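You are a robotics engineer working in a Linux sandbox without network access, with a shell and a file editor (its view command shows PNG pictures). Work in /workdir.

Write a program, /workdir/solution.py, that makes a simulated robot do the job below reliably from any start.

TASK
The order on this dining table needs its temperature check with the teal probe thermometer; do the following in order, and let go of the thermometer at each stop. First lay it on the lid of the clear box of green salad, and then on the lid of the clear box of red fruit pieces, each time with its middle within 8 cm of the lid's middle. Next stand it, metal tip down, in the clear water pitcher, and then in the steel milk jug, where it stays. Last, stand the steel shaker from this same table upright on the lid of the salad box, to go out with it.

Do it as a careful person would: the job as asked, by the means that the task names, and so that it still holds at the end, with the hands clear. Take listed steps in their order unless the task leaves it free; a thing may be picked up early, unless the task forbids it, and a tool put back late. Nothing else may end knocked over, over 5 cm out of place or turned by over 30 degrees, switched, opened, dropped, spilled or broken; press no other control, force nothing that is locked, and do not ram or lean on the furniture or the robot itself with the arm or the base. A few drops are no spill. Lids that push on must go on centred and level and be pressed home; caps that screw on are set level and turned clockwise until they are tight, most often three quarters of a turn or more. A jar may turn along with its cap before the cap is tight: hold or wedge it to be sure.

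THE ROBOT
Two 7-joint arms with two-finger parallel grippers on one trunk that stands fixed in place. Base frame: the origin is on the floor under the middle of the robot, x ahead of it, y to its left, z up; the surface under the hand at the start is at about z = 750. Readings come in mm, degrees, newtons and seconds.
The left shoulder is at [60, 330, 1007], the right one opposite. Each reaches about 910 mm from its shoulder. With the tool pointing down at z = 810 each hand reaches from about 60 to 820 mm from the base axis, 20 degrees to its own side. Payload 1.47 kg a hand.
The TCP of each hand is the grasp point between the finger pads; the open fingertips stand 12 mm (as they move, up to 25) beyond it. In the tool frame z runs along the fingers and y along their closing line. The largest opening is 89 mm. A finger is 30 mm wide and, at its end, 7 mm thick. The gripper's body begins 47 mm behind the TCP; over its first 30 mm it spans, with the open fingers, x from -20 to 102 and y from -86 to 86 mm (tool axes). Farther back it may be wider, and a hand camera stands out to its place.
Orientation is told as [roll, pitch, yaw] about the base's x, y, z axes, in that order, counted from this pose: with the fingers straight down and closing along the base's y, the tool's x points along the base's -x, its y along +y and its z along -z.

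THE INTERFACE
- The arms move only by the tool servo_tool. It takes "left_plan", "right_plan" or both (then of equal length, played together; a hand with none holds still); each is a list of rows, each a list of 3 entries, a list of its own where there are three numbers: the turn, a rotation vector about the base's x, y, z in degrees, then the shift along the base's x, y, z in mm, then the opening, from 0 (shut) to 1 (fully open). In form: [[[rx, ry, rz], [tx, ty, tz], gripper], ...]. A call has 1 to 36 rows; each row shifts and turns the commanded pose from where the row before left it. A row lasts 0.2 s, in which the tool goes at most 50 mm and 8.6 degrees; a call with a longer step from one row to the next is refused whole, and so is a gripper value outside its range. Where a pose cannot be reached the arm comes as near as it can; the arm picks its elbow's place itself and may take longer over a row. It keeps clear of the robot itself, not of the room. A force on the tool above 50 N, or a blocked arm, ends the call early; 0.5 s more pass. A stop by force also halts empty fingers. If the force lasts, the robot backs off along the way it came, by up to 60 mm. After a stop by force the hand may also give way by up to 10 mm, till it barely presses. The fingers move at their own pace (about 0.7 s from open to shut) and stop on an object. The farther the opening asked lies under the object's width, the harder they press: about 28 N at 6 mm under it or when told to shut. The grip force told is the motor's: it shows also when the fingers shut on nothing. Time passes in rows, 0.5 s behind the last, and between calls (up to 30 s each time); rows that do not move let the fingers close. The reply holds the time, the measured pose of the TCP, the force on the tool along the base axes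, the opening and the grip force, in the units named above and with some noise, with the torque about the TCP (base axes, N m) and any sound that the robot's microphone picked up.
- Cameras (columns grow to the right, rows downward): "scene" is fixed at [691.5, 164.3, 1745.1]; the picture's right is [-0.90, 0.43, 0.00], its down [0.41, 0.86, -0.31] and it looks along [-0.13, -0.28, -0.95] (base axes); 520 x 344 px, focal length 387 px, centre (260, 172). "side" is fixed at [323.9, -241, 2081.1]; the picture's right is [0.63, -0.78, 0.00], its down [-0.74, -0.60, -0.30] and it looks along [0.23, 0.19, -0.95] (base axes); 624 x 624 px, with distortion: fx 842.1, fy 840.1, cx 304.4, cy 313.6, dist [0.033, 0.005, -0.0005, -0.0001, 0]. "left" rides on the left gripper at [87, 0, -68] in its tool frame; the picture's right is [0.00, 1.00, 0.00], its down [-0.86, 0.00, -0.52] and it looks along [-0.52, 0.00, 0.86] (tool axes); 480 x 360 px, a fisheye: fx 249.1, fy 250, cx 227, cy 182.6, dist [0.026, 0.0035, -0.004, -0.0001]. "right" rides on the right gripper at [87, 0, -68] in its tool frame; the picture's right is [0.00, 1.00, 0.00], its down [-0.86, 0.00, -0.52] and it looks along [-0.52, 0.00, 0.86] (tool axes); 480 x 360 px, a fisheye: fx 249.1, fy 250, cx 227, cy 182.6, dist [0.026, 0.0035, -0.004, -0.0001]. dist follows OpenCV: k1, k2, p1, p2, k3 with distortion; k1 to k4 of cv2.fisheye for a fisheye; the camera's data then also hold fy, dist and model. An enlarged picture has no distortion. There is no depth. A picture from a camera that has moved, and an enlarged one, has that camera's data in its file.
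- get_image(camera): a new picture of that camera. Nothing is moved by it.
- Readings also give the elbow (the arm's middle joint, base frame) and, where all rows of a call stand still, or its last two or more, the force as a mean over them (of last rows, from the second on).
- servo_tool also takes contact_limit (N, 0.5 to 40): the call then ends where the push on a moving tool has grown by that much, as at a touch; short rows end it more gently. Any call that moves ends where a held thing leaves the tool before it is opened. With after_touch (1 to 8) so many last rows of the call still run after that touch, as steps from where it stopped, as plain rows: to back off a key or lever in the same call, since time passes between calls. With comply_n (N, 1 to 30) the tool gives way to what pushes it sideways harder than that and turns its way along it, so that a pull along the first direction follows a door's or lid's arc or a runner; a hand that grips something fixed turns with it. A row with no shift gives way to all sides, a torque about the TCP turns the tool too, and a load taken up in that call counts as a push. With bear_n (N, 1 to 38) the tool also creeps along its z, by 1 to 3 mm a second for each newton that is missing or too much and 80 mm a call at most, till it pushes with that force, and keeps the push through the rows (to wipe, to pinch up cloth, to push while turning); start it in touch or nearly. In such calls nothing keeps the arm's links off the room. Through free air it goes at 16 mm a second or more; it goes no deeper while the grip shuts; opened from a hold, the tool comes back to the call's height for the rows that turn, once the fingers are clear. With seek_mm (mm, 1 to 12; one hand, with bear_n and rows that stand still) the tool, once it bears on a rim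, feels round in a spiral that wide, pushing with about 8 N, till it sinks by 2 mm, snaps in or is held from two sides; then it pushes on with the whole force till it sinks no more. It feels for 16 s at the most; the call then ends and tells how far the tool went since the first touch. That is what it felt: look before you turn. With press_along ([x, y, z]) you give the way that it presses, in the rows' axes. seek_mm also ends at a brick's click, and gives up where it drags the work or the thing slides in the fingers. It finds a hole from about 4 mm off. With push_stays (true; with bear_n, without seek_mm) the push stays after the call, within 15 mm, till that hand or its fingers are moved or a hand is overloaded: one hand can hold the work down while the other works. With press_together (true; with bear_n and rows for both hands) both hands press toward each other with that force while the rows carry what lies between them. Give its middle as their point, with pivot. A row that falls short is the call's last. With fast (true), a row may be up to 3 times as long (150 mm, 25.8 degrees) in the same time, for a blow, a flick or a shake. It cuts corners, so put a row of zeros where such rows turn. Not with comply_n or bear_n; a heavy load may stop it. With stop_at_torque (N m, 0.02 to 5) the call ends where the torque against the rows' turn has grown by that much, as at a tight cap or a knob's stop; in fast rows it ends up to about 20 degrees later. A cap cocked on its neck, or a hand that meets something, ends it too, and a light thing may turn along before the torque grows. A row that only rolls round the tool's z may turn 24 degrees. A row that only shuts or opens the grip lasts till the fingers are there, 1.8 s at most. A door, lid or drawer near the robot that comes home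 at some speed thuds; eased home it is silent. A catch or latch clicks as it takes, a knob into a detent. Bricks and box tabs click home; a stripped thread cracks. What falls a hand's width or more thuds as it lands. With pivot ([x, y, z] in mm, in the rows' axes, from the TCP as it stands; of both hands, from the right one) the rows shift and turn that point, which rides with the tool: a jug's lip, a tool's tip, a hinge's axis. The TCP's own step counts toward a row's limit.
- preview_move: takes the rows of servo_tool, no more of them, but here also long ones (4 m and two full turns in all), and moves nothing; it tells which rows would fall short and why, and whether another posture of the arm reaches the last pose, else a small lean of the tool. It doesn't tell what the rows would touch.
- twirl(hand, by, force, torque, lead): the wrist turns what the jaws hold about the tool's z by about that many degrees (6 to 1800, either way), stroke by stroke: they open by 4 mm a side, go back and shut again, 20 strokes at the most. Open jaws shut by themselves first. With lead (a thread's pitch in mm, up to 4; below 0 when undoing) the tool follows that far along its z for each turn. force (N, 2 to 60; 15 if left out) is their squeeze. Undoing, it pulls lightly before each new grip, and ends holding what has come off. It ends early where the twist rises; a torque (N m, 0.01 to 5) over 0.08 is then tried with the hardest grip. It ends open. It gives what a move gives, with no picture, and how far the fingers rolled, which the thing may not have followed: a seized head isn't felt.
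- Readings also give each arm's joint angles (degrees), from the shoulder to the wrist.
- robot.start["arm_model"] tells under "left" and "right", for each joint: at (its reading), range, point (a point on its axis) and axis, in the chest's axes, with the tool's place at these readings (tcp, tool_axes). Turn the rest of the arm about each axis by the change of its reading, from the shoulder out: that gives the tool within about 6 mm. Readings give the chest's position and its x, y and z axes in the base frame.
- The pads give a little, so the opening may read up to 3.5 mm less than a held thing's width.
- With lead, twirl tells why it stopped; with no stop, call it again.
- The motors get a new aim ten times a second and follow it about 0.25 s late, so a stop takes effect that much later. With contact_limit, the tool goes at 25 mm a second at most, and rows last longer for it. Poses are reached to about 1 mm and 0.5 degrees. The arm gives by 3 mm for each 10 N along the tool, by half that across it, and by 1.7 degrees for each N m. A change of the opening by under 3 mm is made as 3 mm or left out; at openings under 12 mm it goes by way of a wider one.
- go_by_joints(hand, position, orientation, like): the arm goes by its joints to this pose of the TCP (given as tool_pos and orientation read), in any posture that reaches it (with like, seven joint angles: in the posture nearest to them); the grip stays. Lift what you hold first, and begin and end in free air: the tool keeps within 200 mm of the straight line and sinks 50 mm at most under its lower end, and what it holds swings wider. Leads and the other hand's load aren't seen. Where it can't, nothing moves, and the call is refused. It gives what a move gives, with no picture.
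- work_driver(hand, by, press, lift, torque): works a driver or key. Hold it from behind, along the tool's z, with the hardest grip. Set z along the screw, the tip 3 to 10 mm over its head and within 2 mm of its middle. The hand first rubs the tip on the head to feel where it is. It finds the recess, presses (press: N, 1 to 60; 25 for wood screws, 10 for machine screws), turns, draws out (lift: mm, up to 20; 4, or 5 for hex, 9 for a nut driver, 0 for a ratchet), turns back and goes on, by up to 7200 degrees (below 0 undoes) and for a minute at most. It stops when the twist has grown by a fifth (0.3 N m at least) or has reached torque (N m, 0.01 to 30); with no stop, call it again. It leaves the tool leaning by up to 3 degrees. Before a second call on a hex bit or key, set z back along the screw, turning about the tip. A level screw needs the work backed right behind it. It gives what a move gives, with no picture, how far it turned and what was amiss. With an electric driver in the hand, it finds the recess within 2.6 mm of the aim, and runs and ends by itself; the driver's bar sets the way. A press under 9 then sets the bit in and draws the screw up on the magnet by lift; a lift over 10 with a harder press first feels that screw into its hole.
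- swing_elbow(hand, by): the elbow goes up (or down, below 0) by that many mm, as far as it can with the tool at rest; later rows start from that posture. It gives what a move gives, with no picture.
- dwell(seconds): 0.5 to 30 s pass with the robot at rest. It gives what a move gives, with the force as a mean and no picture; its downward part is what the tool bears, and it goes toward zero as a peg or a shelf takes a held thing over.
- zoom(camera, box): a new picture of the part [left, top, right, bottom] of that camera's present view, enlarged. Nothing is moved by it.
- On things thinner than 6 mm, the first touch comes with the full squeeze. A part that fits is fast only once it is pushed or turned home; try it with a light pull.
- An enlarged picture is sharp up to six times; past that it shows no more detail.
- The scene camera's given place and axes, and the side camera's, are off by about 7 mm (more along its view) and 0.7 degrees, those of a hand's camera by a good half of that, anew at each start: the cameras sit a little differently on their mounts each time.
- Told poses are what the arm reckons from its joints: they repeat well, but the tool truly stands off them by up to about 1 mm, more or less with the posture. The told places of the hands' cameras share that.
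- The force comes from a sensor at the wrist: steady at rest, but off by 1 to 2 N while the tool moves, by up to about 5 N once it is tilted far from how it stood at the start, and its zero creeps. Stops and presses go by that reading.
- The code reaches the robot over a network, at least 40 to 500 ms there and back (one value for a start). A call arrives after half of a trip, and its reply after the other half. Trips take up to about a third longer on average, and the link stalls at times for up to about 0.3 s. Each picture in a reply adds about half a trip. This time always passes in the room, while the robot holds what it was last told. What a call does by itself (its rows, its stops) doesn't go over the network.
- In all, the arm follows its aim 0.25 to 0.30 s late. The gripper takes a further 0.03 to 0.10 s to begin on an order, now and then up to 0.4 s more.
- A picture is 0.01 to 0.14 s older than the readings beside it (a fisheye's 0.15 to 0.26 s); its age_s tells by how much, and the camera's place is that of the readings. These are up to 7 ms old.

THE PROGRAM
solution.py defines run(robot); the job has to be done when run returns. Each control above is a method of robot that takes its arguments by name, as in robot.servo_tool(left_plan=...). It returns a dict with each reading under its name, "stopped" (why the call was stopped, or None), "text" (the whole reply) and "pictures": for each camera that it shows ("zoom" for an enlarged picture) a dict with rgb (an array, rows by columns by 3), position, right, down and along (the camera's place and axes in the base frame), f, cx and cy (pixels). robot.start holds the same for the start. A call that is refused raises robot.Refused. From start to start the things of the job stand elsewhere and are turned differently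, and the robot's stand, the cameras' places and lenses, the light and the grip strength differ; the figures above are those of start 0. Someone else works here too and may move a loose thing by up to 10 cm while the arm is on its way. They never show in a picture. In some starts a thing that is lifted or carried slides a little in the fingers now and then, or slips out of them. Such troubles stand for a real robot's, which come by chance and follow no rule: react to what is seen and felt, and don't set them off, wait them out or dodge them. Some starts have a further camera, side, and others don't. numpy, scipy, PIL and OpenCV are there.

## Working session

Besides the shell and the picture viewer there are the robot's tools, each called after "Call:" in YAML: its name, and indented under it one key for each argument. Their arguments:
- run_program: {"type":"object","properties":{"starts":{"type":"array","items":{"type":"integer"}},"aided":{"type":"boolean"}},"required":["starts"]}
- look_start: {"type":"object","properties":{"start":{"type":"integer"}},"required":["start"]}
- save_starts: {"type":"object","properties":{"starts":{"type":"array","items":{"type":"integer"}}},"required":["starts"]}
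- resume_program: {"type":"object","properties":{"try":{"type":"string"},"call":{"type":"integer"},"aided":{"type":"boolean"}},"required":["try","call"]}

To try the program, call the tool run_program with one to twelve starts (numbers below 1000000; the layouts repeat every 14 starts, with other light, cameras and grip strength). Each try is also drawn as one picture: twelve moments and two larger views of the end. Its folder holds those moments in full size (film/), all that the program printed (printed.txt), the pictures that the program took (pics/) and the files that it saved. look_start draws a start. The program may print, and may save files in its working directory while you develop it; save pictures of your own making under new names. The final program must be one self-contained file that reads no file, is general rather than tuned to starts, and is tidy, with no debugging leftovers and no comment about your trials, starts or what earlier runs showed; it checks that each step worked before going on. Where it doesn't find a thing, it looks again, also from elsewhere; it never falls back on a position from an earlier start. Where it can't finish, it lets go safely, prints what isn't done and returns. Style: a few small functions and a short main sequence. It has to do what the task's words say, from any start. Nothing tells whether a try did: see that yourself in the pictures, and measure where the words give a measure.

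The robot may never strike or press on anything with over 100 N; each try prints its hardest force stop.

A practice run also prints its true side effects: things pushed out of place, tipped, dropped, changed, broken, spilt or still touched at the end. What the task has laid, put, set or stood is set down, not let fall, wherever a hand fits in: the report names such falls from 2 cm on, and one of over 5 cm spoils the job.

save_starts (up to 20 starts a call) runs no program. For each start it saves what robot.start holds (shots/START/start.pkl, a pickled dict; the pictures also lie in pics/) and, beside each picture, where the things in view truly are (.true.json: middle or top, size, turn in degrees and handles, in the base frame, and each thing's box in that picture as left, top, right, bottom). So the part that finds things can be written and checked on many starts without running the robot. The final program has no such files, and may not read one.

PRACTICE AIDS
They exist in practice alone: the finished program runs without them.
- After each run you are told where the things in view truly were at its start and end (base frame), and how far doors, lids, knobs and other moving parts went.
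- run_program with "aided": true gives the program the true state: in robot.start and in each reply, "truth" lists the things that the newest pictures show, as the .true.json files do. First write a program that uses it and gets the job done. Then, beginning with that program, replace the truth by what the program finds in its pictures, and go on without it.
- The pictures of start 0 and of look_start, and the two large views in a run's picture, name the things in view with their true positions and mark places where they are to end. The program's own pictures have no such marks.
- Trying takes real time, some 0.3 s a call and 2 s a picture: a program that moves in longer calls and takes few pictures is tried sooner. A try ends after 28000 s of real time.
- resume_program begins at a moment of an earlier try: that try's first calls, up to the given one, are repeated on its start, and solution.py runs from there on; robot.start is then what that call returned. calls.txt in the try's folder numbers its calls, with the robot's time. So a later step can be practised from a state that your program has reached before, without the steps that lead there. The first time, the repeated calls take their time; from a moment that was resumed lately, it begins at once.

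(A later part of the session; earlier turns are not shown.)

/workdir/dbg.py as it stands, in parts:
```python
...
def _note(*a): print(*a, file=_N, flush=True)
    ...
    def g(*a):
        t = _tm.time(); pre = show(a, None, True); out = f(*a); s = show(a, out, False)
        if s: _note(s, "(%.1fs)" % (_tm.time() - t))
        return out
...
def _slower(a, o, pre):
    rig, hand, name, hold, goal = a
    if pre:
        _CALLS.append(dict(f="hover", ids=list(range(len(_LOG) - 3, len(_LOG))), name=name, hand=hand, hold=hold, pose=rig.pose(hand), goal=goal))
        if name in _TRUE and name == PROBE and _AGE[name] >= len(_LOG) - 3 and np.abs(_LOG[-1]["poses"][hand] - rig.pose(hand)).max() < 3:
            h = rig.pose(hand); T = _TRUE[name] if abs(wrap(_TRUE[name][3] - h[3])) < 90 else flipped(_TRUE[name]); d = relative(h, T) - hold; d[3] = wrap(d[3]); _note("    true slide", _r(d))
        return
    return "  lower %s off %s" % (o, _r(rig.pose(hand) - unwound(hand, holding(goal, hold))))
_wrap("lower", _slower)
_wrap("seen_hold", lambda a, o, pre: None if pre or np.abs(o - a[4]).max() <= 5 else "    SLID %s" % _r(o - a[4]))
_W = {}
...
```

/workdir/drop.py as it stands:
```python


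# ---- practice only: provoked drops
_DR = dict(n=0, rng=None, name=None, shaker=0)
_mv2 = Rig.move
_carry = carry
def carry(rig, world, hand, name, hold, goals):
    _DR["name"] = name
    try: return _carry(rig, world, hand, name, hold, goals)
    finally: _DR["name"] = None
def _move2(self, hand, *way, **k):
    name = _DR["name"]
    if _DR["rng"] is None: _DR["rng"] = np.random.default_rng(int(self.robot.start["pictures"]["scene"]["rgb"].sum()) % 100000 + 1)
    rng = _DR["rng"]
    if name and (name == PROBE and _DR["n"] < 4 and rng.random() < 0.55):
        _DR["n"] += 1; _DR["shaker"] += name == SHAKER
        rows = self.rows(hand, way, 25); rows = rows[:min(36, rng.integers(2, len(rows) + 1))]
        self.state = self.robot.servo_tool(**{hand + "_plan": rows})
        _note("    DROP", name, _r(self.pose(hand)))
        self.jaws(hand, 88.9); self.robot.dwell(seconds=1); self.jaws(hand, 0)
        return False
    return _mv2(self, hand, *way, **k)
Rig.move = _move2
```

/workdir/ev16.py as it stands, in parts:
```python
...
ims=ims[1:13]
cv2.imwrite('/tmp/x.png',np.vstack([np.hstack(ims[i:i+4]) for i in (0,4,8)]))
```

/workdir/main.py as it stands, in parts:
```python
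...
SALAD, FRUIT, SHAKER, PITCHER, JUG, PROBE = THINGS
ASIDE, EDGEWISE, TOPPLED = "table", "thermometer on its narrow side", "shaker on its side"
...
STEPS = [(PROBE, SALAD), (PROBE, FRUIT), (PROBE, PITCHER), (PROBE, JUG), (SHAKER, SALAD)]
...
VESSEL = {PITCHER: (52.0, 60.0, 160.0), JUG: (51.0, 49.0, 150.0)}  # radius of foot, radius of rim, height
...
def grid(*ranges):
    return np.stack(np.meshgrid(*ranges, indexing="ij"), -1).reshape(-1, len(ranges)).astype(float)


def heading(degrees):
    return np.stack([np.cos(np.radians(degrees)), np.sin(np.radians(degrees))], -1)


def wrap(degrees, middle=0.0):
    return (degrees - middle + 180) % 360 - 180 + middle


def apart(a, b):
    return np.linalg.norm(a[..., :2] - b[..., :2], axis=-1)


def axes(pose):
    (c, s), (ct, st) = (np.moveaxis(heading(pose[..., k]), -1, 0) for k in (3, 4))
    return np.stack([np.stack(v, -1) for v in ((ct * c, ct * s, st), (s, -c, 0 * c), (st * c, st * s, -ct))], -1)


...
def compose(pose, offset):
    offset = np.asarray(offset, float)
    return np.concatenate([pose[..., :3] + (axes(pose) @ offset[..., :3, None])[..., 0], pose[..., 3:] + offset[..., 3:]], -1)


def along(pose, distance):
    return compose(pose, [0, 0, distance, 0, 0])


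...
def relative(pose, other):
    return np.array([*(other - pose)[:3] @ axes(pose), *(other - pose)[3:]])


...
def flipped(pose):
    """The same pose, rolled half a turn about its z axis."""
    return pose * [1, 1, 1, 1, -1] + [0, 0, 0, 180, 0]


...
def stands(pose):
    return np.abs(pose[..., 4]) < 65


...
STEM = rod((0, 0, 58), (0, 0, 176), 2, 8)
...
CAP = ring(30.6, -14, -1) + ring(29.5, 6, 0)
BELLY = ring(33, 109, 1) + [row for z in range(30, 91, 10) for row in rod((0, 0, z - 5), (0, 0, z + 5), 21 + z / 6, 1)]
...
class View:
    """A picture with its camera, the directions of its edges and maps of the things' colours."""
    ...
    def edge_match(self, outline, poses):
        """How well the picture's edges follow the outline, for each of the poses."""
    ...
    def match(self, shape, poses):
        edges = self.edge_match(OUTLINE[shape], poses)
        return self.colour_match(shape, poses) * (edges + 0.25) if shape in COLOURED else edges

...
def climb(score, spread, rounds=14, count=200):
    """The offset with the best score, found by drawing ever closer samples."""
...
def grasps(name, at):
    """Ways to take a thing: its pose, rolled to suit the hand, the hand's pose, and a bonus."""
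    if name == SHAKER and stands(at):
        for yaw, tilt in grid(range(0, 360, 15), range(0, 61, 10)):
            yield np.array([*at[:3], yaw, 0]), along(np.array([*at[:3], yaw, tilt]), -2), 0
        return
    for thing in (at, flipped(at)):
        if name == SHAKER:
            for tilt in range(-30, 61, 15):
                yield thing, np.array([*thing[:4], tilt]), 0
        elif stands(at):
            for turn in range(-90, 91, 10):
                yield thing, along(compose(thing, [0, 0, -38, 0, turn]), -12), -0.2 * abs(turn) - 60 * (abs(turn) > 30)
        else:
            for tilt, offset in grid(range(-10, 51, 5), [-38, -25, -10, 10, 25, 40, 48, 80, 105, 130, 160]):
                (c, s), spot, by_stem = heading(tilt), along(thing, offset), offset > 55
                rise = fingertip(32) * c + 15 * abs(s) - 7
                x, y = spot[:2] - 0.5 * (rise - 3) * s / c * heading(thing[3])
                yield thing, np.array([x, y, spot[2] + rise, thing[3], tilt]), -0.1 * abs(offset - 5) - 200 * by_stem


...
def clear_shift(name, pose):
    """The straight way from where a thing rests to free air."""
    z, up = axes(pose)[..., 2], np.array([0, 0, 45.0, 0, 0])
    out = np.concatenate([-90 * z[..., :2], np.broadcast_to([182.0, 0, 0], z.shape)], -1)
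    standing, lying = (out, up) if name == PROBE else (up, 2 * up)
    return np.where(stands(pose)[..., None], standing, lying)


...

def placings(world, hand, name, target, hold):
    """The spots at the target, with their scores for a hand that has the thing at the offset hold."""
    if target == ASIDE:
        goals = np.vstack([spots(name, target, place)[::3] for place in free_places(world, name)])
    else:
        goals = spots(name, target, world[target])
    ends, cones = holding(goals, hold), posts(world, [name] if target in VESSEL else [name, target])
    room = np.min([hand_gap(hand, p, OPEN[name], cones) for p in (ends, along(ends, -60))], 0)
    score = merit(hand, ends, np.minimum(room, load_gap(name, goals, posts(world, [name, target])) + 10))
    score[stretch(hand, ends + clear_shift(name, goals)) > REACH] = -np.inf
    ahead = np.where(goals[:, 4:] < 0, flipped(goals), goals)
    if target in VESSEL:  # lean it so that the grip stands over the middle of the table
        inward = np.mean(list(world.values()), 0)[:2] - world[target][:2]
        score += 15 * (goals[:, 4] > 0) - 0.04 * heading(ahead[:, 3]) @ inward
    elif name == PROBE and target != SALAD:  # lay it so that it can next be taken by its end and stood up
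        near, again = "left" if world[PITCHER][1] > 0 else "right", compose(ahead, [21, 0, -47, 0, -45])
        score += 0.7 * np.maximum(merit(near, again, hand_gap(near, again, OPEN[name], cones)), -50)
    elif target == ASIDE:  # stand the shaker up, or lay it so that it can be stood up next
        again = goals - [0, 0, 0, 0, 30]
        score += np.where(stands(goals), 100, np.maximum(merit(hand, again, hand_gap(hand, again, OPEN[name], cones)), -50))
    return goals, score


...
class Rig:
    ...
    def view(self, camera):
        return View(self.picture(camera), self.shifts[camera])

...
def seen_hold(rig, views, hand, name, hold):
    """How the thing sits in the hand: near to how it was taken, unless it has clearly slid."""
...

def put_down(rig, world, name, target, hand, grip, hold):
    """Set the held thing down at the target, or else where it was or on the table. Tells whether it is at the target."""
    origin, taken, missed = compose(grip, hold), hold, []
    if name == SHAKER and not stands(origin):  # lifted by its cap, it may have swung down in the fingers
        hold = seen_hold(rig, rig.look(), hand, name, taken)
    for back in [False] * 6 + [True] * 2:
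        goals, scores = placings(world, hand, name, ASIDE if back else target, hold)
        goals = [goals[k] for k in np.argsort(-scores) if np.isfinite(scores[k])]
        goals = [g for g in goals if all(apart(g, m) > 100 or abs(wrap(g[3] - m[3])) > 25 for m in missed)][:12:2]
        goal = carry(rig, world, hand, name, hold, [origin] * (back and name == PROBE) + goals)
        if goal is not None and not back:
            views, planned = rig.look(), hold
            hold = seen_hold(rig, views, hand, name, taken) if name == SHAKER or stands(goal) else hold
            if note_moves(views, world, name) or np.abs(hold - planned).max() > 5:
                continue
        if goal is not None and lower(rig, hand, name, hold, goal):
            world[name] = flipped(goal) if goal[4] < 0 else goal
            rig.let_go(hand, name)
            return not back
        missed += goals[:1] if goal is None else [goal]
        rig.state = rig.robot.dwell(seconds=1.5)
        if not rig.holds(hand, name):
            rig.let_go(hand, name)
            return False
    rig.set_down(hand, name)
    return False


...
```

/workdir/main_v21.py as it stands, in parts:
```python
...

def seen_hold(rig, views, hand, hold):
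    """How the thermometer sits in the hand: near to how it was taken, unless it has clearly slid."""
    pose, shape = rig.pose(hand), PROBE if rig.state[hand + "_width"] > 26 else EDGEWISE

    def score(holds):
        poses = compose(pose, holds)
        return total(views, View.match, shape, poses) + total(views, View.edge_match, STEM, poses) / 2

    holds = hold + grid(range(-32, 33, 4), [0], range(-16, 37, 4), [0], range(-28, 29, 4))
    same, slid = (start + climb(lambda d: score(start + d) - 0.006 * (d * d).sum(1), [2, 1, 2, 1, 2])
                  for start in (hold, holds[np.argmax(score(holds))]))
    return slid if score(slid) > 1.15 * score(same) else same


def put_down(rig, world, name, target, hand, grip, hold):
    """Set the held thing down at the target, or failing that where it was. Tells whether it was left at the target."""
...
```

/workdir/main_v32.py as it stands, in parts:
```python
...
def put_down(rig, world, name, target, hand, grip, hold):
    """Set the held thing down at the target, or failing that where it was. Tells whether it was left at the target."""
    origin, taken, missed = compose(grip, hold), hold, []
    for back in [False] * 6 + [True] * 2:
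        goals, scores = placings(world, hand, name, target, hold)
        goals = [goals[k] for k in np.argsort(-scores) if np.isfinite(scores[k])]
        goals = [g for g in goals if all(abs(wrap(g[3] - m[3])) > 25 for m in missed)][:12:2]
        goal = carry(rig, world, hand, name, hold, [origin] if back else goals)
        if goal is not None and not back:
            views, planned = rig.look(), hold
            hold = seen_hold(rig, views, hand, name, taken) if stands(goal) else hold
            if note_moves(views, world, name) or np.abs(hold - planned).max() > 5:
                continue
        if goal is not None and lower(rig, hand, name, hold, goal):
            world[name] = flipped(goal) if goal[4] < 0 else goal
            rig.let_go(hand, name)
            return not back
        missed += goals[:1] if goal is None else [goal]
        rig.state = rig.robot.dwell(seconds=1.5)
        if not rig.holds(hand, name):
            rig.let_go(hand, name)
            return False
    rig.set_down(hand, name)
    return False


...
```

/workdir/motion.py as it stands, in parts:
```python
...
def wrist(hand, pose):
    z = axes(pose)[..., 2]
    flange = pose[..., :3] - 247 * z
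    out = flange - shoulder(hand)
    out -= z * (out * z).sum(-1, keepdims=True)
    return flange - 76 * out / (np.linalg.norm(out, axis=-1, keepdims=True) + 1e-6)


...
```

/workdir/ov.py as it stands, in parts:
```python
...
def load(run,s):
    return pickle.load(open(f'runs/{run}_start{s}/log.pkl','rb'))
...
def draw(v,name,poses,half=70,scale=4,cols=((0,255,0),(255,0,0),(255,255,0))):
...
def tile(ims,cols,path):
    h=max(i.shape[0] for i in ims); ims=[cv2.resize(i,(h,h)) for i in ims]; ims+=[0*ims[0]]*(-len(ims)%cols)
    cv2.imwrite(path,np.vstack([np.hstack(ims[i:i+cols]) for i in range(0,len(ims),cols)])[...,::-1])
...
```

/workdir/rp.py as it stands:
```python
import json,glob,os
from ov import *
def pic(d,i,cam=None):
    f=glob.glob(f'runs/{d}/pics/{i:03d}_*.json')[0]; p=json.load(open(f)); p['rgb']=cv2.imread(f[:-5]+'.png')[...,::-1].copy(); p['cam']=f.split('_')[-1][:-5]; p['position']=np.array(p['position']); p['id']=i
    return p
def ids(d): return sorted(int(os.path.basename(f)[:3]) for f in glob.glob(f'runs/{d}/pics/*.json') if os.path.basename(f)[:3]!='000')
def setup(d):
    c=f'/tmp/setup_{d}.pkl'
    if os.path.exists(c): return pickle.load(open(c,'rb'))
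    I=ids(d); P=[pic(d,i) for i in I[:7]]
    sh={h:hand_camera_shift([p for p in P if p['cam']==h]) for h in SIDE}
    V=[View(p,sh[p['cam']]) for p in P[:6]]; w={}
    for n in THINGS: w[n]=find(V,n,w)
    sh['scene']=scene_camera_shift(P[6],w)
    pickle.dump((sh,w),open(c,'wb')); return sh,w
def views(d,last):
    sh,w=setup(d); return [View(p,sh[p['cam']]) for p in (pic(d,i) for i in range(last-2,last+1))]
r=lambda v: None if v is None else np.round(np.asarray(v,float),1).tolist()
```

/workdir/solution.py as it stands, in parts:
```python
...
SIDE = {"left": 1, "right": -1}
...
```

```bash
cd /workdir && cp main_v31.py solution.py; grep -v -E "find (salad|fruit|water|milk|therm)" runs/043_start169/notes.txt | cut -c1-240; cat > lg.py <<'EOF'
from ov import *
D=load(sys.argv[1],sys.argv[2]); ims=[]
for i in range(int(sys.argv[3]),min(int(sys.argv[4]),len(D['log']))):
    e=D['log'][i]; print(i,e['cam'],[e['poses'][h].round(0).tolist() for h in SIDE],[(t['centre'],t.get('tilt')) for t in e['truth'] if 'shaker' in t['name'] and 'centre' in t])
    im=cv2.resize(e['pic']['rgb'][...,::-1],(400,300)); cv2.putText(im,str(i),(3,14),0,0.5,(0,255,255),1); ims.append(im)
ims+=[0*ims[0]]*(-len(ims)%4)
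cv2.imwrite('/tmp/x.png',np.vstack([np.hstack(ims[i:i+4]) for i in range(0,len(ims),4)]))
EOF
python lg.py 043 169 10 22
```

```text
    find shaker on its side [0, 2, 4, 1, 3, 5] [642.5, 253.6, 782.0, 272.9, 90.0] ev [0.75, 1.01, 0.98, 0.25, 0.36, 0.13] (2.8s)
    find shaker [0, 2, 4, 1, 3, 5] [642.5, 253.6, 782.0, 272.9, 90.0] ev [0.45, 0.5, 1.08, 0.26, 0.6, 0.1] err [0.5, 49.6, -46.0, 0.0, -3.0] BAD (3.7s)
shaker -> salad box: ('left', [642.5, 253.6, 782.0, 92.9, -30.0], [0.0, 0.0, 0.0, 0.0, -60.0]) t=337 (14.9s)
    still True [7] (0.1s)
    still True [10] (0.1s)
  pick True width 62.8 (43.2s)
    SLID [-9.0, -0.6, 13.3, -1.5, -13.9] (0.4s)
  carry None width 62.8 (0.0s)
  carry None width 62.8 (0.0s)
  carry None width 62.8 (0.0s)
  carry None width 62.8 (0.0s)
  carry None width 62.8 (0.0s)
  carry None width 62.8 (0.0s)
  carry None width 62.8 (0.0s)
  carry None width 62.8 (0.0s)
    move left short by [-0.1, -0.5, -366.9, 0.1, 0.1] stopped in row 5 (left hand): the force on the tool changed by as much as was asked; the commanded pose now li 62.8 t 373.2
    find shaker on its side [14, 15, 16] None (1.4s)
    find shaker [14, 15, 16] None (1.9s)
    find shaker on its side [17, 19, 21, 18, 20, 22] None (2.9s)
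    find shaker [17, 19, 21, 18, 20, 22] None (3.8s)
    find shaker on its side [23, 25, 27, 29, 24, 26, 28, 30] None (3.9s)
    find shaker [23, 25, 27, 29, 24, 26, 28, 30] None (5.1s)
10 left [[640.0, 251.0, 782.0, 92.0, -30.0], [350.0, -450.0, 1120.0, 50.0, 62.0]] [([642.0, 204.0, 784.0], 93)]
11 left [[640.0, 250.0, 873.0, 92.0, -30.0], [350.0, -450.0, 1120.0, 50.0, 62.0]] [([643.0, 210.0, 846.0], 56)]
12 right [[640.0, 250.0, 873.0, 92.0, -30.0], [350.0, -450.0, 1120.0, 50.0, 62.0]] [([643.0, 210.0, 846.0], 56)]
13 scene [[640.0, 250.0, 873.0, 92.0, -30.0], [350.0, -450.0, 1120.0, 50.0, 62.0]] [([643.0, 210.0, 846.0], 56)]
14 left [[638.0, 296.0, 918.0, 92.0, -30.0], [350.0, -450.0, 1120.0, 50.0, 62.0]] [([652.0, 273.0, 778.0], 101)]
15 right [[638.0, 296.0, 918.0, 92.0, -30.0], [350.0, -450.0, 1120.0, 50.0, 62.0]] [([652.0, 273.0, 778.0], 101)]
16 scene [[638.0, 296.0, 918.0, 92.0, -30.0], [350.0, -450.0, 1120.0, 50.0, 62.0]] [([652.0, 273.0, 778.0], 101)]
17 left [[400.0, 200.0, 1160.0, -0.0, 25.0], [400.0, -200.0, 1160.0, -0.0, 25.0]] [([652.0, 273.0, 778.0], 101)]
18 right [[400.0, 200.0, 1160.0, -0.0, 25.0], [400.0, -200.0, 1160.0, -0.0, 25.0]] [([652.0, 273.0, 778.0], 101)]
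19 left [[650.0, 170.0, 1130.0, 0.0, 33.0], [649.0, -170.0, 1130.0, 0.0, 33.0]] [([652.0, 273.0, 778.0], 101)]
20 right [[650.0, 170.0, 1130.0, 0.0, 33.0], [649.0, -170.0, 1130.0, 0.0, 33.0]] [([652.0, 273.0, 778.0], 101)]
21 left [[350.0, 450.0, 1120.0, -50.0, 62.0], [350.0, -450.0, 1120.0, 50.0, 62.0]] [([652.0, 273.0, 778.0], 101)]
```

View /tmp/x.png

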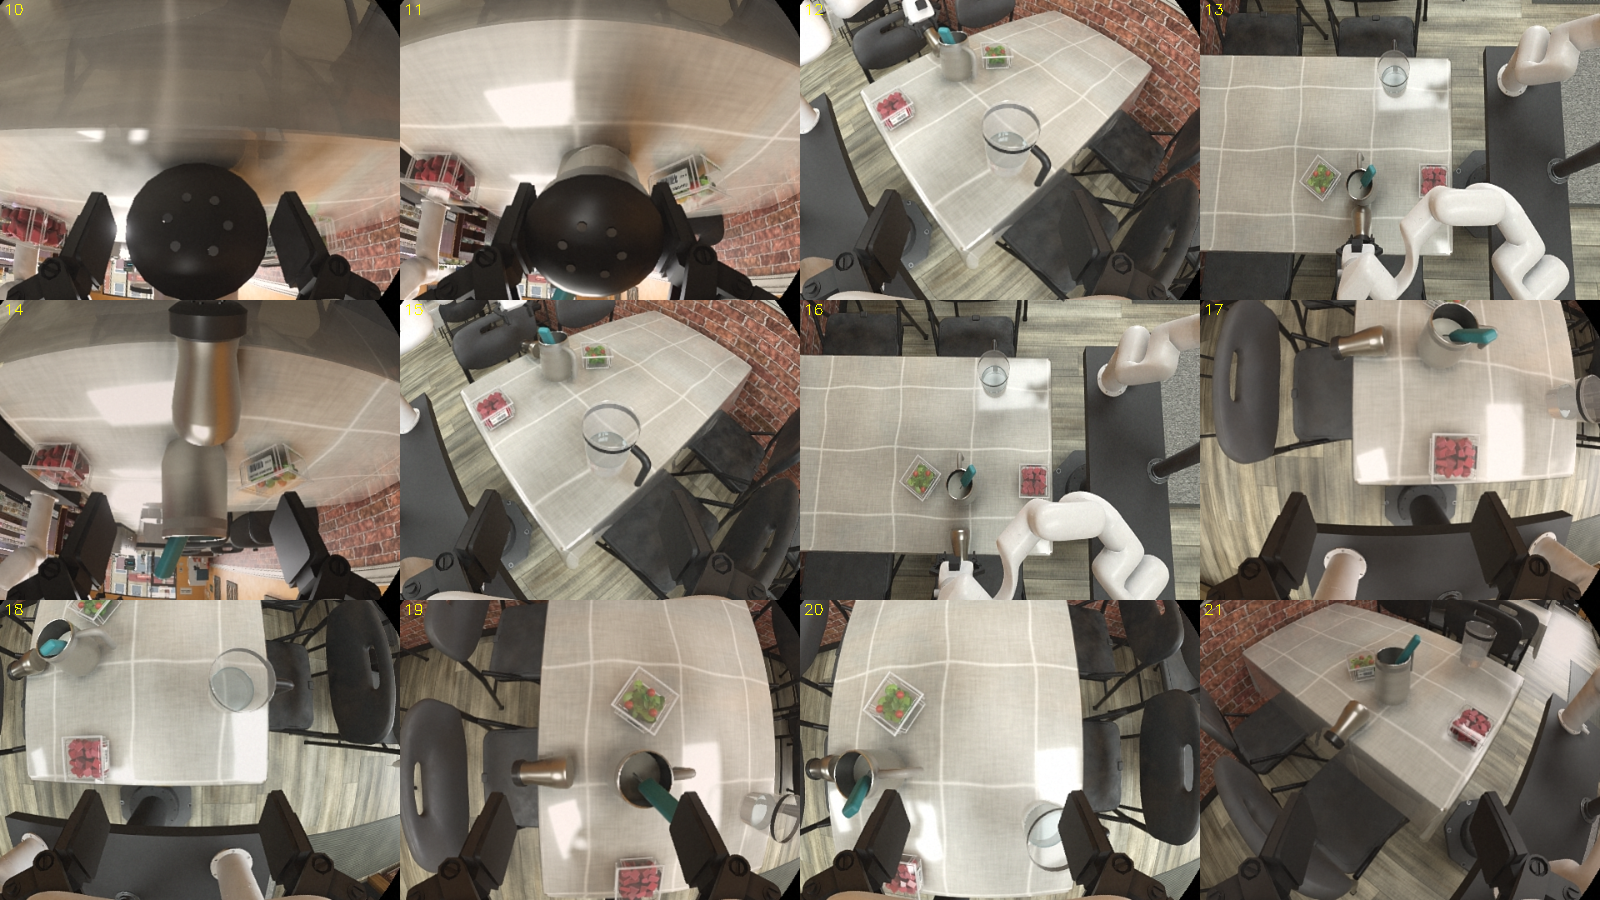

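```bash
cd /workdir && cat > mk20.py <<'EOF'
from rp import *
C=[]
for f in sorted(glob.glob('runs/0*_start*/log.pkl')):
    d=f.split('/')[1]
    if int(d[:3])<20: continue
    D=pickle.load(open(f,'rb')); L=D['log']; taken=None
    for i,e in enumerate(L):
        tr=[t for x in L[max(i-2,0):i+1] for t in x['truth'] or [] if 'shaker' in t['name'] and 'centre' in t]
        st=[c for c in D['calls'] if c['f']=='still' and c['ids']==[i] and c['name']==SHAKER]
        if st and np.linalg.norm((e['poses'][e['cam']]-st[0]['at'])[:3])<10:
            h=e['poses'][e['cam']]; at=st[0]['at'].copy()
            if stands(at): at[3]=h[3]
            elif abs(wrap(at[3]-h[3]))>90: at=flipped(at)
            taken=relative(h,at); taken[3]=0; taken[:3]=[0,0,2*stands(at)]; hand=e['cam']; t0=at[4]; continue
        if taken is None or e['cam']!='scene' or not tr or L[i-2]['cam']!='left': continue
        h=e['poses'][hand]; v=np.array(tr[-1]['centre'])-h[:3]
        if np.linalg.norm(v)>62: taken=None; continue
        tilt=tr[-1].get('tilt',0)*np.sign(v[:2]@heading(h[3])+1e-6)
        C.append(dict(d=d,i=i,pics=[(x['pic'],D['shifts'][x['cam']]) for x in L[i-2:i+1]],pose=h,hand=hand,taken=taken,t0=t0,swing=tilt-h[4]-taken[4]))
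pickle.dump(C,open('swing.pkl','wb')); print(len(C))
for c in C:
    if c['t0'] or abs(c['swing'])>2: print(c['d'],c['i'],r(c['taken']),c['t0'],r(c['swing']))
EOF
python mk20.py
cat > ev20.py <<'EOF'
from rp import *
C=pickle.load(open('swing.pkl','rb'))
class R:
    def __init__(s,c): s.c=c; s.state={c['hand']+'_width':63}
    def pose(s,h): return s.c['pose']
ims=[]
for c in C:
    if not (c['t0'] or abs(c['swing'])>2): continue
    V=[View(*p) for p in c['pics']]; o=seen_hold(R(c),V,c['hand'],SHAKER,c['taken'])-c['taken']
    print(c['d'],c['i'],'true',r(c['swing']),'old',r(o))
    if c['t0']:
        S=np.arange(-60,91,10); own=V[0 if c['hand']=='left' else 1]
        for nm,f in (('cap own',lambda P:own.edge_match(CAP,P)),('belly own',lambda P:own.edge_match(BELLY,P)),('belly other',lambda P:sum(v.edge_match(BELLY,P) for v in V if v is not own))):
            print('   ',nm.ljust(12),' '.join('%5.2f'%f(compose(c['pose'],c['taken']+grid([-4,-2,0,2,4],[-1,0,1],[-4,-2,0,2,4],[0],[s-3,s,s+3]))).max() for s in S))
        T=compose(c['pose'],c['taken']+[0,0,0,0,c['swing']]); ims.append(draw(own,TOPPLED,[T],150,1))
tile(ims,5,'/tmp/x.png')
EOF
python ev20.py
```

```text
Traceback (most recent call last):
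  File "/workdir/mk20.py", line 9, in <module>
    st=[c for c in D['calls'] if c['f']=='still' and c['ids']==[i] and c['name']==SHAKER]
                   ~^^^^^^^^^
KeyError: 'calls'
Traceback (most recent call last):
  File "/workdir/ev20.py", line 2, in <module>
    C=pickle.load(open('swing.pkl','rb'))
                  ~~~~^^^^^^^^^^^^^^^^^^
FileNotFoundError: [Errno 2] No such file or directory: 'swing.pkl'
```

View /tmp/x.png

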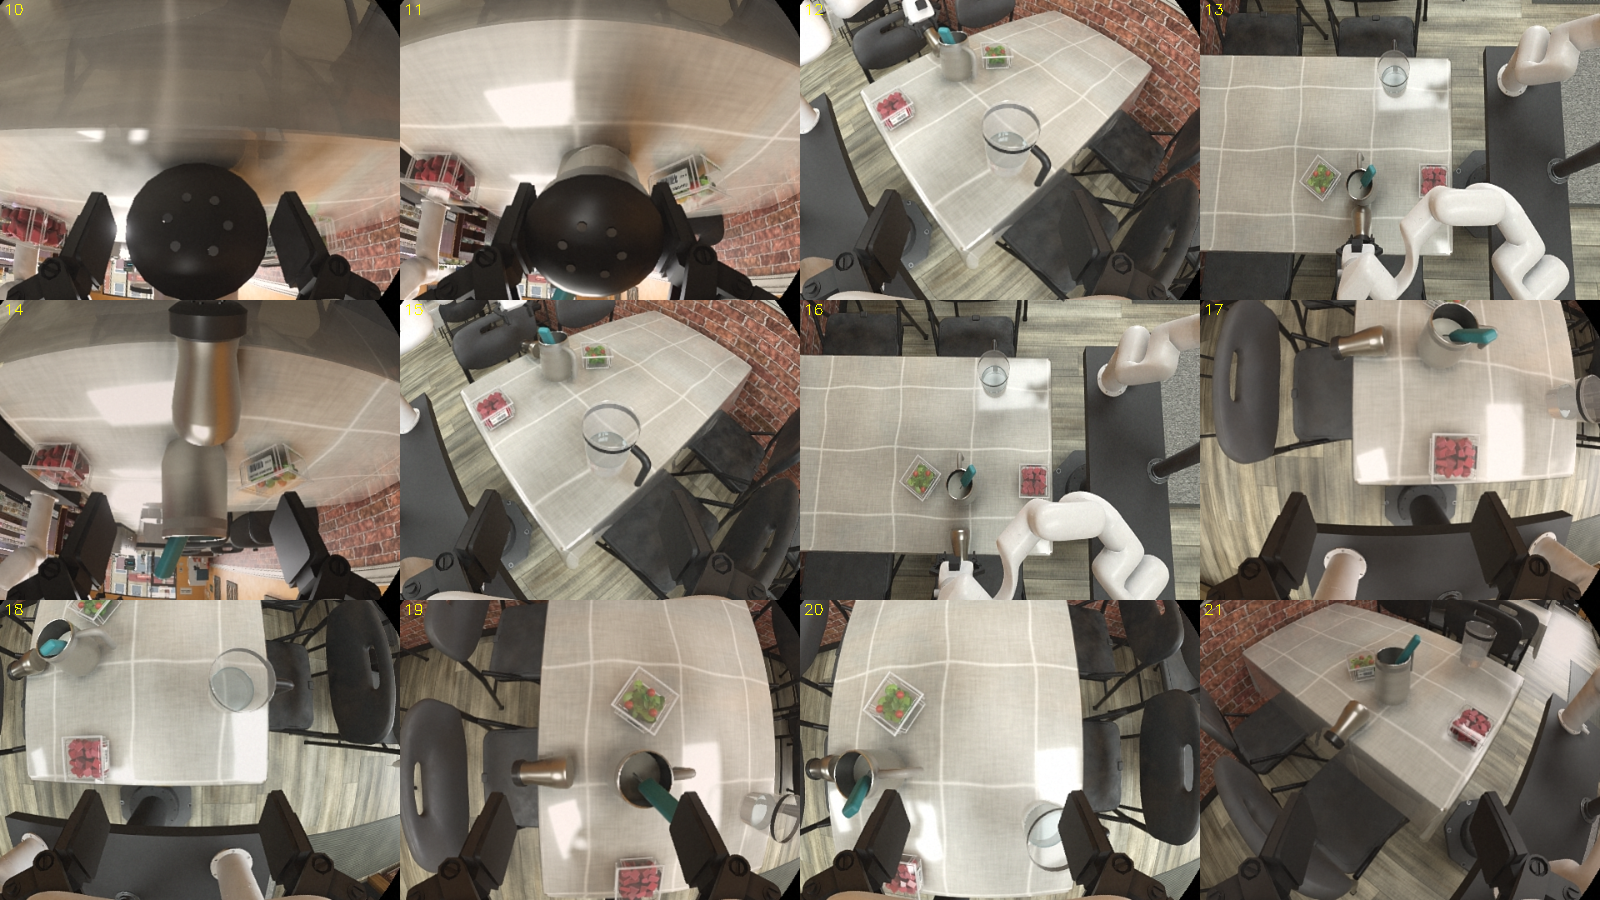

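```bash
cd /workdir && sed -i "s/for c in D\['calls'\]/for c in D.get('calls',[])/" mk20.py && python mk20.py && python ev20.py
```

```text
59
025_start74 20 [0.0, 0.0, 0.0, 0.0, -59.9] -90.0 32.9
026_start74 20 [0.0, 0.0, 0.0, 0.0, -60.0] -90.0 35.8
026_start74 23 [0.0, 0.0, 0.0, 0.0, -60.0] -90.0 32.9
027_start76 33 [0.0, 0.0, 0.0, 0.0, 75.1] 90.0 2.3
027_start76 43 [0.0, 0.0, 0.0, 0.0, -60.0] -90.0 30.3
027_start76 46 [0.0, 0.0, 0.0, 0.0, -60.0] -90.0 30.1
027_start78 32 [0.0, 0.0, 0.0, 0.0, 60.2] 90.0 37.6
027_start78 67 [0.0, 0.0, 0.0, 0.0, -60.0] -90.0 21.2
027_start78 70 [0.0, 0.0, 0.0, 0.0, -60.0] -90.0 17.5
027_start83 46 [0.0, 0.0, 0.0, 0.0, 29.8] 90.0 12.2
028_start85 53 [0.0, 0.0, 2.0, 0.0, -39.9] 0.0 -4.4
028_start91 56 [0.0, 0.0, 2.0, 0.0, -30.1] 0.0 3.0
042_start169 13 [0.0, 0.0, 0.0, 0.0, -60.0] -90.0 52.1
043_start169 13 [0.0, 0.0, 0.0, 0.0, -59.9] -90.0 33.5
025_start74 20 true 32.9 old [1.1, -1.5, -0.2, 0.7, 34.2]
    cap own       0.50  0.81  0.90  0.80  0.70  0.81  0.70  0.84  0.96  0.92  0.94  0.86  0.63  0.39  0.40  0.27
    belly own     0.02  0.02  0.06  0.14  0.17  0.13  0.21  0.64  0.49  0.52  0.38  0.33  0.35  0.17  0.11  0.07
    belly other   0.37  0.22  0.17  0.16 -0.11  0.03  0.55  0.58  0.66  1.96  1.99  0.71  0.30  0.32  0.32  0.30
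026_start74 20 true 35.8 old [1.1, -1.3, 0.4, 1.3, 37.0]
    cap own       0.66  0.82  1.01  0.81  0.81  0.82  0.70  0.77  0.98  1.10  0.97  0.85  0.63  0.43  0.31  0.28
    belly own     0.01  0.02  0.03  0.12  0.20  0.23  0.27  0.74  0.56  0.56  0.47  0.35  0.39  0.20  0.12  0.08
    belly other   0.31  0.14  0.20  0.09 -0.16  0.12  0.62  0.67  0.52  1.88  2.13  1.16  0.48  0.32  0.34  0.38
026_start74 23 true 32.9 old [1.4, -1.5, 0.5, -0.4, 34.5]
    cap own       0.53  0.77  0.89  1.02  0.79  0.96  0.96  0.90  0.98  1.06  1.05  0.85  0.72  0.57  0.30  0.23
    belly own     0.04  0.04  0.04  0.10  0.14  0.40  0.46  0.76  0.48  0.48  0.42  0.53  0.32  0.24  0.13  0.09
    belly other   0.10 -0.00 -0.01  0.11  0.28  0.14  0.04  0.08 -0.02  0.47  0.90  0.33 -0.00  0.13  0.08 -0.09
027_start76 33 true 2.3 old [-11.4, -0.6, 2.5, -0.2, 36.8]
    cap own       0.37  0.38  0.34  0.32  0.43  0.84  1.19  1.05  1.30  1.24  2.07  0.00  0.00  0.00 -0.04  0.03
    belly own     0.13  0.31  0.29  0.14  0.18  0.32  0.57  0.27  0.28  0.25  0.19  0.10  0.17  0.24  0.13  0.15
    belly other   0.03  0.15  0.33  0.28  0.75  0.81  0.75  0.99  0.92  0.62  0.57  0.26  0.05 -0.06 -0.27 -0.07
027_start76 43 true 30.3 old [7.3, 0.3, -0.0, -1.1, 25.3]
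    cap own       0.43  0.77  0.84  0.98  1.17  1.15  0.78  0.82  0.99  1.05  0.98  0.79  0.72  0.48  0.40  0.28
    belly own     0.05  0.05  0.07  0.13  0.17  0.31  0.57  0.71  0.35  0.53  0.43  0.25  0.23  0.19  0.18  0.13
    belly other   0.21  0.27  0.23  0.29  0.17 -0.01  0.00  0.62  1.07  1.74  0.96  0.31  0.17  0.17  0.28  0.26
027_start76 46 true 30.1 old [-0.6, 0.8, 1.7, 0.5, 27.0]
    cap own       0.43  0.74  0.80  0.91  1.07  1.10  0.81  0.74  1.05  1.16  1.02  0.85  0.70  0.51  0.39  0.22
    belly own     0.05  0.06  0.08  0.12  0.25  0.21  0.68  0.90  0.35  0.47  0.39  0.45  0.39  0.37  0.35  0.25
    belly other   0.24  0.42  0.46  0.14  0.08  0.05  0.07  0.17  0.54  0.81  0.43  0.22  0.26  0.12 -0.01  0.19
027_start78 32 true 37.6 old [4.7, -0.7, 2.8, 0.5, 41.0]
    cap own       0.43  0.33  0.30  0.22  0.32  0.51  0.87  0.94  0.73  0.90  1.19  0.98  0.00  0.00  0.92  0.41
    belly own     0.08  0.02  0.11  0.09  0.06  0.05  0.05  0.05  0.10  0.19  0.61  0.47  0.38  0.22  0.16  0.20
    belly other   0.18  0.48  0.65  0.79  1.06  1.56  1.63  1.64  1.36  1.46  1.71  1.17  0.55  0.53  0.45  0.24
027_start78 67 true 21.2 old [-1.2, -0.8, -0.7, -1.9, 21.0]
    cap own       0.34  0.49  0.54  0.83  0.97  0.93  0.84  0.87  1.01  0.94  0.71  0.73  0.75  0.54  0.47  0.36
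    belly own     0.05  0.06  0.08  0.14  0.04  0.18  0.27  0.36  0.34  0.27  0.21  0.27  0.28  0.19  0.07  0.09
    belly other   0.21  0.19  0.20  0.17  0.08  0.62  1.19  1.00  1.55  1.09  0.60  0.20  0.15  0.16  0.08  0.05
027_start78 70 true 17.5 old [0.0, 0.0, 0.0, 0.0, 0.0]
    cap own       0.43  0.41  0.52  0.83  1.07  1.12  0.79  0.90  1.08  0.85  0.71  0.64  0.66  0.58  0.39  0.30
    belly own     0.07  0.08  0.09  0.14  0.07  0.31  0.57  0.54  0.24  0.27  0.32  0.28  0.18  0.24  0.28  0.28
    belly other  -0.03  0.43  0.41  0.43  0.30  0.36  0.68  0.76  1.20  0.35  0.47  0.17  0.13  0.04 -0.01 -0.00
027_start83 46 true 12.2 old [0.0, 0.0, 0.0, 0.0, 0.0]
    cap own       0.36  0.44  0.47  0.48  0.44  0.43  0.41  0.37  0.34  0.35  0.39  0.43  0.42  0.55  0.87  0.00
    belly own     0.07  0.03  0.03  0.07  0.19  0.27  0.26  0.22  0.31  0.32  0.13  0.10  0.12  0.14  0.21  0.27
    belly other   0.11  0.02 -0.05 -0.04 -0.02  0.38  0.38  0.55  0.28  0.15  0.18  0.13 -0.03 -0.05  0.15  0.21
028_start85 53 true -4.4 old [0.0, 0.0, 0.0, 0.0, 0.0]
028_start91 56 true 3.0 old [0.0, 0.0, 0.0, 0.0, 0.0]
042_start169 13 true 52.1 old [-0.6, -0.0, 6.2, -2.5, 49.7]
    cap own       0.59  0.56  0.73  0.75  0.92  0.66  0.57  0.61  0.57  0.51  0.59  0.78  0.90  0.58  0.44  0.29
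    belly own     0.04  0.06  0.08  0.17  0.37  0.43  0.37  0.50  0.47  0.33  0.26  0.46  0.32  0.25  0.25  0.17
    belly other   0.39  0.45  0.25  0.01  0.12  0.05  0.13  0.17  0.24  0.40  0.89  1.35  0.58  0.28  0.20  0.07
043_start169 13 true 33.5 old [-9.0, -0.6, 13.3, -1.5, -14.0]
    cap own       0.50  0.57  0.82  0.95  0.81  0.83  0.81  0.63  0.82  0.91  0.97  0.85  0.71  0.56  0.35  0.22
    belly own     0.08  0.10  0.19  0.29  0.19  0.18  0.20  0.72  0.19  0.48  0.42  0.30  0.12  0.09  0.06  0.02
    belly other   0.40  0.57  0.58  0.48  0.35  0.82  0.74  0.56  0.65  0.73  0.60  0.38  0.17  0.01  0.03  0.55
```

```bash
cd /workdir && cp main_v32.py main.py && python - <<'EOF'
s=open('main.py').read()
def rep(a,b):
    global s
    assert s.count(a)==1,a
    s=s.replace(a,b)
rep('''    """Set the held thing down at the target, or failing that where it was. Tells whether it was left at the target."""
''','''    """Set the held thing down at the target, or else where it was or on the table. Tells whether it is at the target."""
''')
rep("placings(world, hand, name, target, hold)\n        goals = [goals","placings(world, hand, name, ASIDE if back else target, hold)\n        goals = [goals")
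rep("all(abs(wrap(g[3] - m[3])) > 25 for m in missed)","all(apart(g, m) > 100 or abs(wrap(g[3] - m[3])) > 25 for m in missed)")
rep("[origin] if back else goals)","[origin] * (back and name == PROBE) + goals)")
rep('''        if name == SHAKER:
            for tilt in range(-30, 61, 15):
                yield thing, np.array([*thing[:4], tilt]), 0
''','''        if name == SHAKER:  # where it balances, so that it doesn't swing in the fingers
            for tilt in range(-30, 31, 15):
                yield thing, along(np.array([*along(thing, 44)[:4], tilt]), -8), 0
''')
open('main.py','w').write(s)
EOF
cat >> dbg.py <<'EOF'
_sh0 = seen_hold
def seen_hold(rig, views, hand, name, hold):
    if name == SHAKER and name in _TRUE: _note("    true shaker tilt", _TRUE[name][4], "force", rig.state[hand + "_contact_force"], rig.state[hand + "_ft_torque"])
    return _sh0(rig, views, hand, name, hold)
EOF
(cat main.py dbg.py; echo "STEPS = STEPS[4:]") > solution.py; python -c "import main"
```

```text
(no output)
```

Call:
resume_program:
  try: "041_start169"
  call: 135
  aided: true

```text
start 169: the program ran to its end; ended at 384 s after 46 calls; force stops 0; side effects: none; picture: runs/044_start169/film.png
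truly, at the start (base frame, mm): probe thermometer middle [428.0, -186.0, 760.0], turned -176.0 degrees; salad box middle [810.0, 47.0, 780.0], turned -125.0 degrees; fruit box middle [384.0, 50.0, 780.0], turned 0.0 degrees; water pitcher top [540.0, -300.0, 754.0], turned -100.0 degrees; oregano shaker middle [440.0, 230.0, 815.0], turned 0.0 degrees; milk jug middle [652.0, 49.0, 825.0], turned 4.0 degrees; water pitcher middle [540.0, -329.0, 830.0], turned 0.0 degrees
truly, at the end (base frame, mm): probe thermometer middle [643.0, 73.0, 859.0], turned -143.0 degrees; salad box middle [810.0, 47.0, 780.0], turned -125.0 degrees; fruit box middle [384.0, 50.0, 780.0], turned 0.0 degrees; oregano shaker middle [810.0, 49.0, 875.0], turned 160.0 degrees; water pitcher middle [540.0, -329.0, 830.0], turned 0.0 degrees
```

```bash
cd /workdir && cp main_v31.py solution.py; cp main.py main_v34.py; grep -v -E "find (salad|fruit|water|milk|therm)" runs/044_start169/notes.txt | cut -c1-240; python lg.py 044 169 10 14; cp runs/044_start169/log.pkl /tmp/l44.pkl
```

```text
    find shaker on its side [0, 2, 4, 1, 3, 5] [642.8, 253.7, 782.0, 272.8, 90.0] ev [0.75, 0.99, 1.04, 0.24, 0.33, 0.12] (3.0s)
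    find shaker [0, 2, 4, 1, 3, 5] [642.8, 253.7, 782.0, 272.8, 90.0] ev [0.42, 0.51, 1.09, 0.24, 0.57, 0.12] err [0.8, 49.7, -46.0, 0.0, -3.0] BAD (3.9s)
shaker -> salad box: ('left', [644.8, 213.8, 788.9, 92.8, -30.0], [38.1, 0.0, -14.0, 0.0, -60.0]) t=339 (15.9s)
    still True [7] (0.1s)
    still True [10] (0.1s)
  pick True width 63.6 (44.0s)
  carry [812.1, 50.2, 919.0, 310.0, 0.0] width 63.6 (29.4s)
    true shaker tilt 3.0 force [-0.2, 0.2, -2.8] [-0.04, -0.04, 0.03]
  lower True off [-0.2, -0.3, 2.4, -0.0, 0.2] (18.4s)
    find shaker [14, 15, 16] [812.9, 50.6, 919.0, 0.0, 0.0] ev [1.12, 0.17, 0.82] err [2.9, 1.6, 0.0, 0.0, 0.0] (0.5s)
  placed True (0.0s)
    find shaker [17, 18, 19] [817.1, 46.1, 919.0, 0.0, 0.0] ev [1.03, 0.21, 0.55] err [7.1, -2.9, 0.0, 0.0, 0.0] (0.5s)
  placed True (0.0s)
10 left [[642.0, 210.0, 789.0, 93.0, -30.0], [350.0, -450.0, 1120.0, 50.0, 62.0]] [([642.0, 204.0, 784.0], 93)]
11 left [[808.0, 57.0, 926.0, -50.0, 60.0], [350.0, -450.0, 1120.0, 50.0, 62.0]] [([810.0, 51.0, 920.0], 3)]
12 right [[808.0, 57.0, 926.0, -50.0, 60.0], [350.0, -450.0, 1120.0, 50.0, 62.0]] [([810.0, 50.0, 920.0], 3)]
13 scene [[808.0, 57.0, 926.0, -50.0, 60.0], [350.0, -450.0, 1120.0, 50.0, 62.0]] [([809.0, 50.0, 919.0], 3)]
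```

View /tmp/x.png

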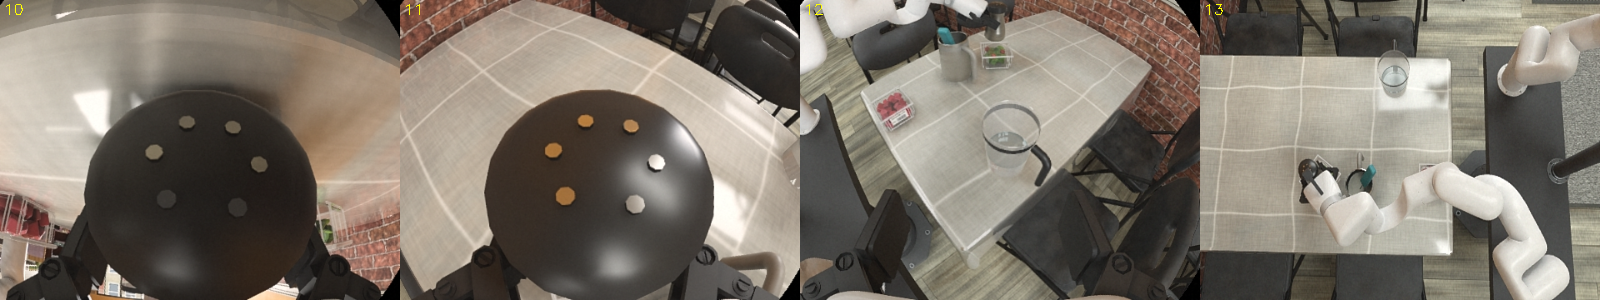

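```bash
cd /workdir && python - <<'EOF'
s=open('main.py').read()
def rep(a,b):
    global s
    assert s.count(a)==1,a
    s=s.replace(a,b)
rep('''        if name == SHAKER:  # where it balances, so that it doesn't swing in the fingers
            for tilt in range(-30, 31, 15):
                yield thing, along(np.array([*along(thing, 44)[:4], tilt]), -8), 0
''','''        if name == SHAKER:  # where it balances; by its cap it swings, so those tilts only serve to lay it elsewhere
            for tilt in range(-30, 31, 15):
                yield thing, along(np.array([*along(thing, 44)[:4], tilt]), -8), 0
                yield thing, np.array([*thing[:4], tilt + 15]), -200
''')
rep('''    z = axes(pose)[..., 2]
    out = np.concatenate([-90 * z[..., :2], np.broadcast_to([182.0, 0, 0], z.shape)], -1)
    return np.where((name == PROBE) & stands(pose)[..., None], out, [0, 0, 45.0, 0, 0])
''','''    z, up = axes(pose)[..., 2], np.array([0, 0, 45.0, 0, 0])
    out = np.concatenate([-90 * z[..., :2], np.broadcast_to([182.0, 0, 0], z.shape)], -1)
    standing, lying = (out, up) if name == PROBE else (up, 2 * up)
    return np.where(stands(pose)[..., None], standing, lying)
''')
a=s.index('def seen_hold'); b=s.index('def put_down')
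s=s[:a]+'''def seen_hold(rig, views, hand, hold):
    """How the thermometer sits in the hand: near to how it was taken, unless it has clearly slid."""
    pose, shape = rig.pose(hand), PROBE if rig.state[hand + "_width"] > 26 else EDGEWISE

    def score(holds):
        poses = compose(pose, np.atleast_2d(holds))
        return sum(view.match(shape, poses) + view.edge_match(STEM, poses).clip(0) / 2 for view in views)

    holds = hold + grid(range(-12, 13, 4), [0], range(-12, 13, 4), [0], range(-12, 13, 4))
    same, slid = (start + climb(lambda d: score(start + d) - 0.006 * (d * d).sum(1), [2, 1, 2, 1, 2])
                  for start in (hold, holds[np.argmax(score(holds))]))
    return slid if score(slid) > 1.15 * score(same) else same


'''+s[b:]
rep("seen_hold(rig, views, hand, name, taken) if stands(goal) else hold","seen_hold(rig, views, hand, taken) if target in VESSEL else hold")
open('main.py','w').write(s)
d=open('dbg.py').read(); d=d[:d.index('_sh0 = seen_hold')].replace("o - a[4]","o - a[3]")
d=d.replace('''        if name in _TRUE and name == PROBE and''','''        if name == SHAKER and name in _TRUE: _note("    true shaker tilt", _TRUE[name][4])
        if name in _TRUE and name == PROBE and''')
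open('dbg.py','w').write(d)
t=open('drop.py').read().replace('(name == PROBE and _DR["n"] < 4 and rng.random() < 0.55)','_DR["n"] < 1')+"STEPS = STEPS[4:]\n"
open('drop2.py','w').write(t)
EOF
cp main.py main_v35.py; cat main.py dbg.py drop2.py > solution.py; python -c "import main"
```

```text
(no output)
```

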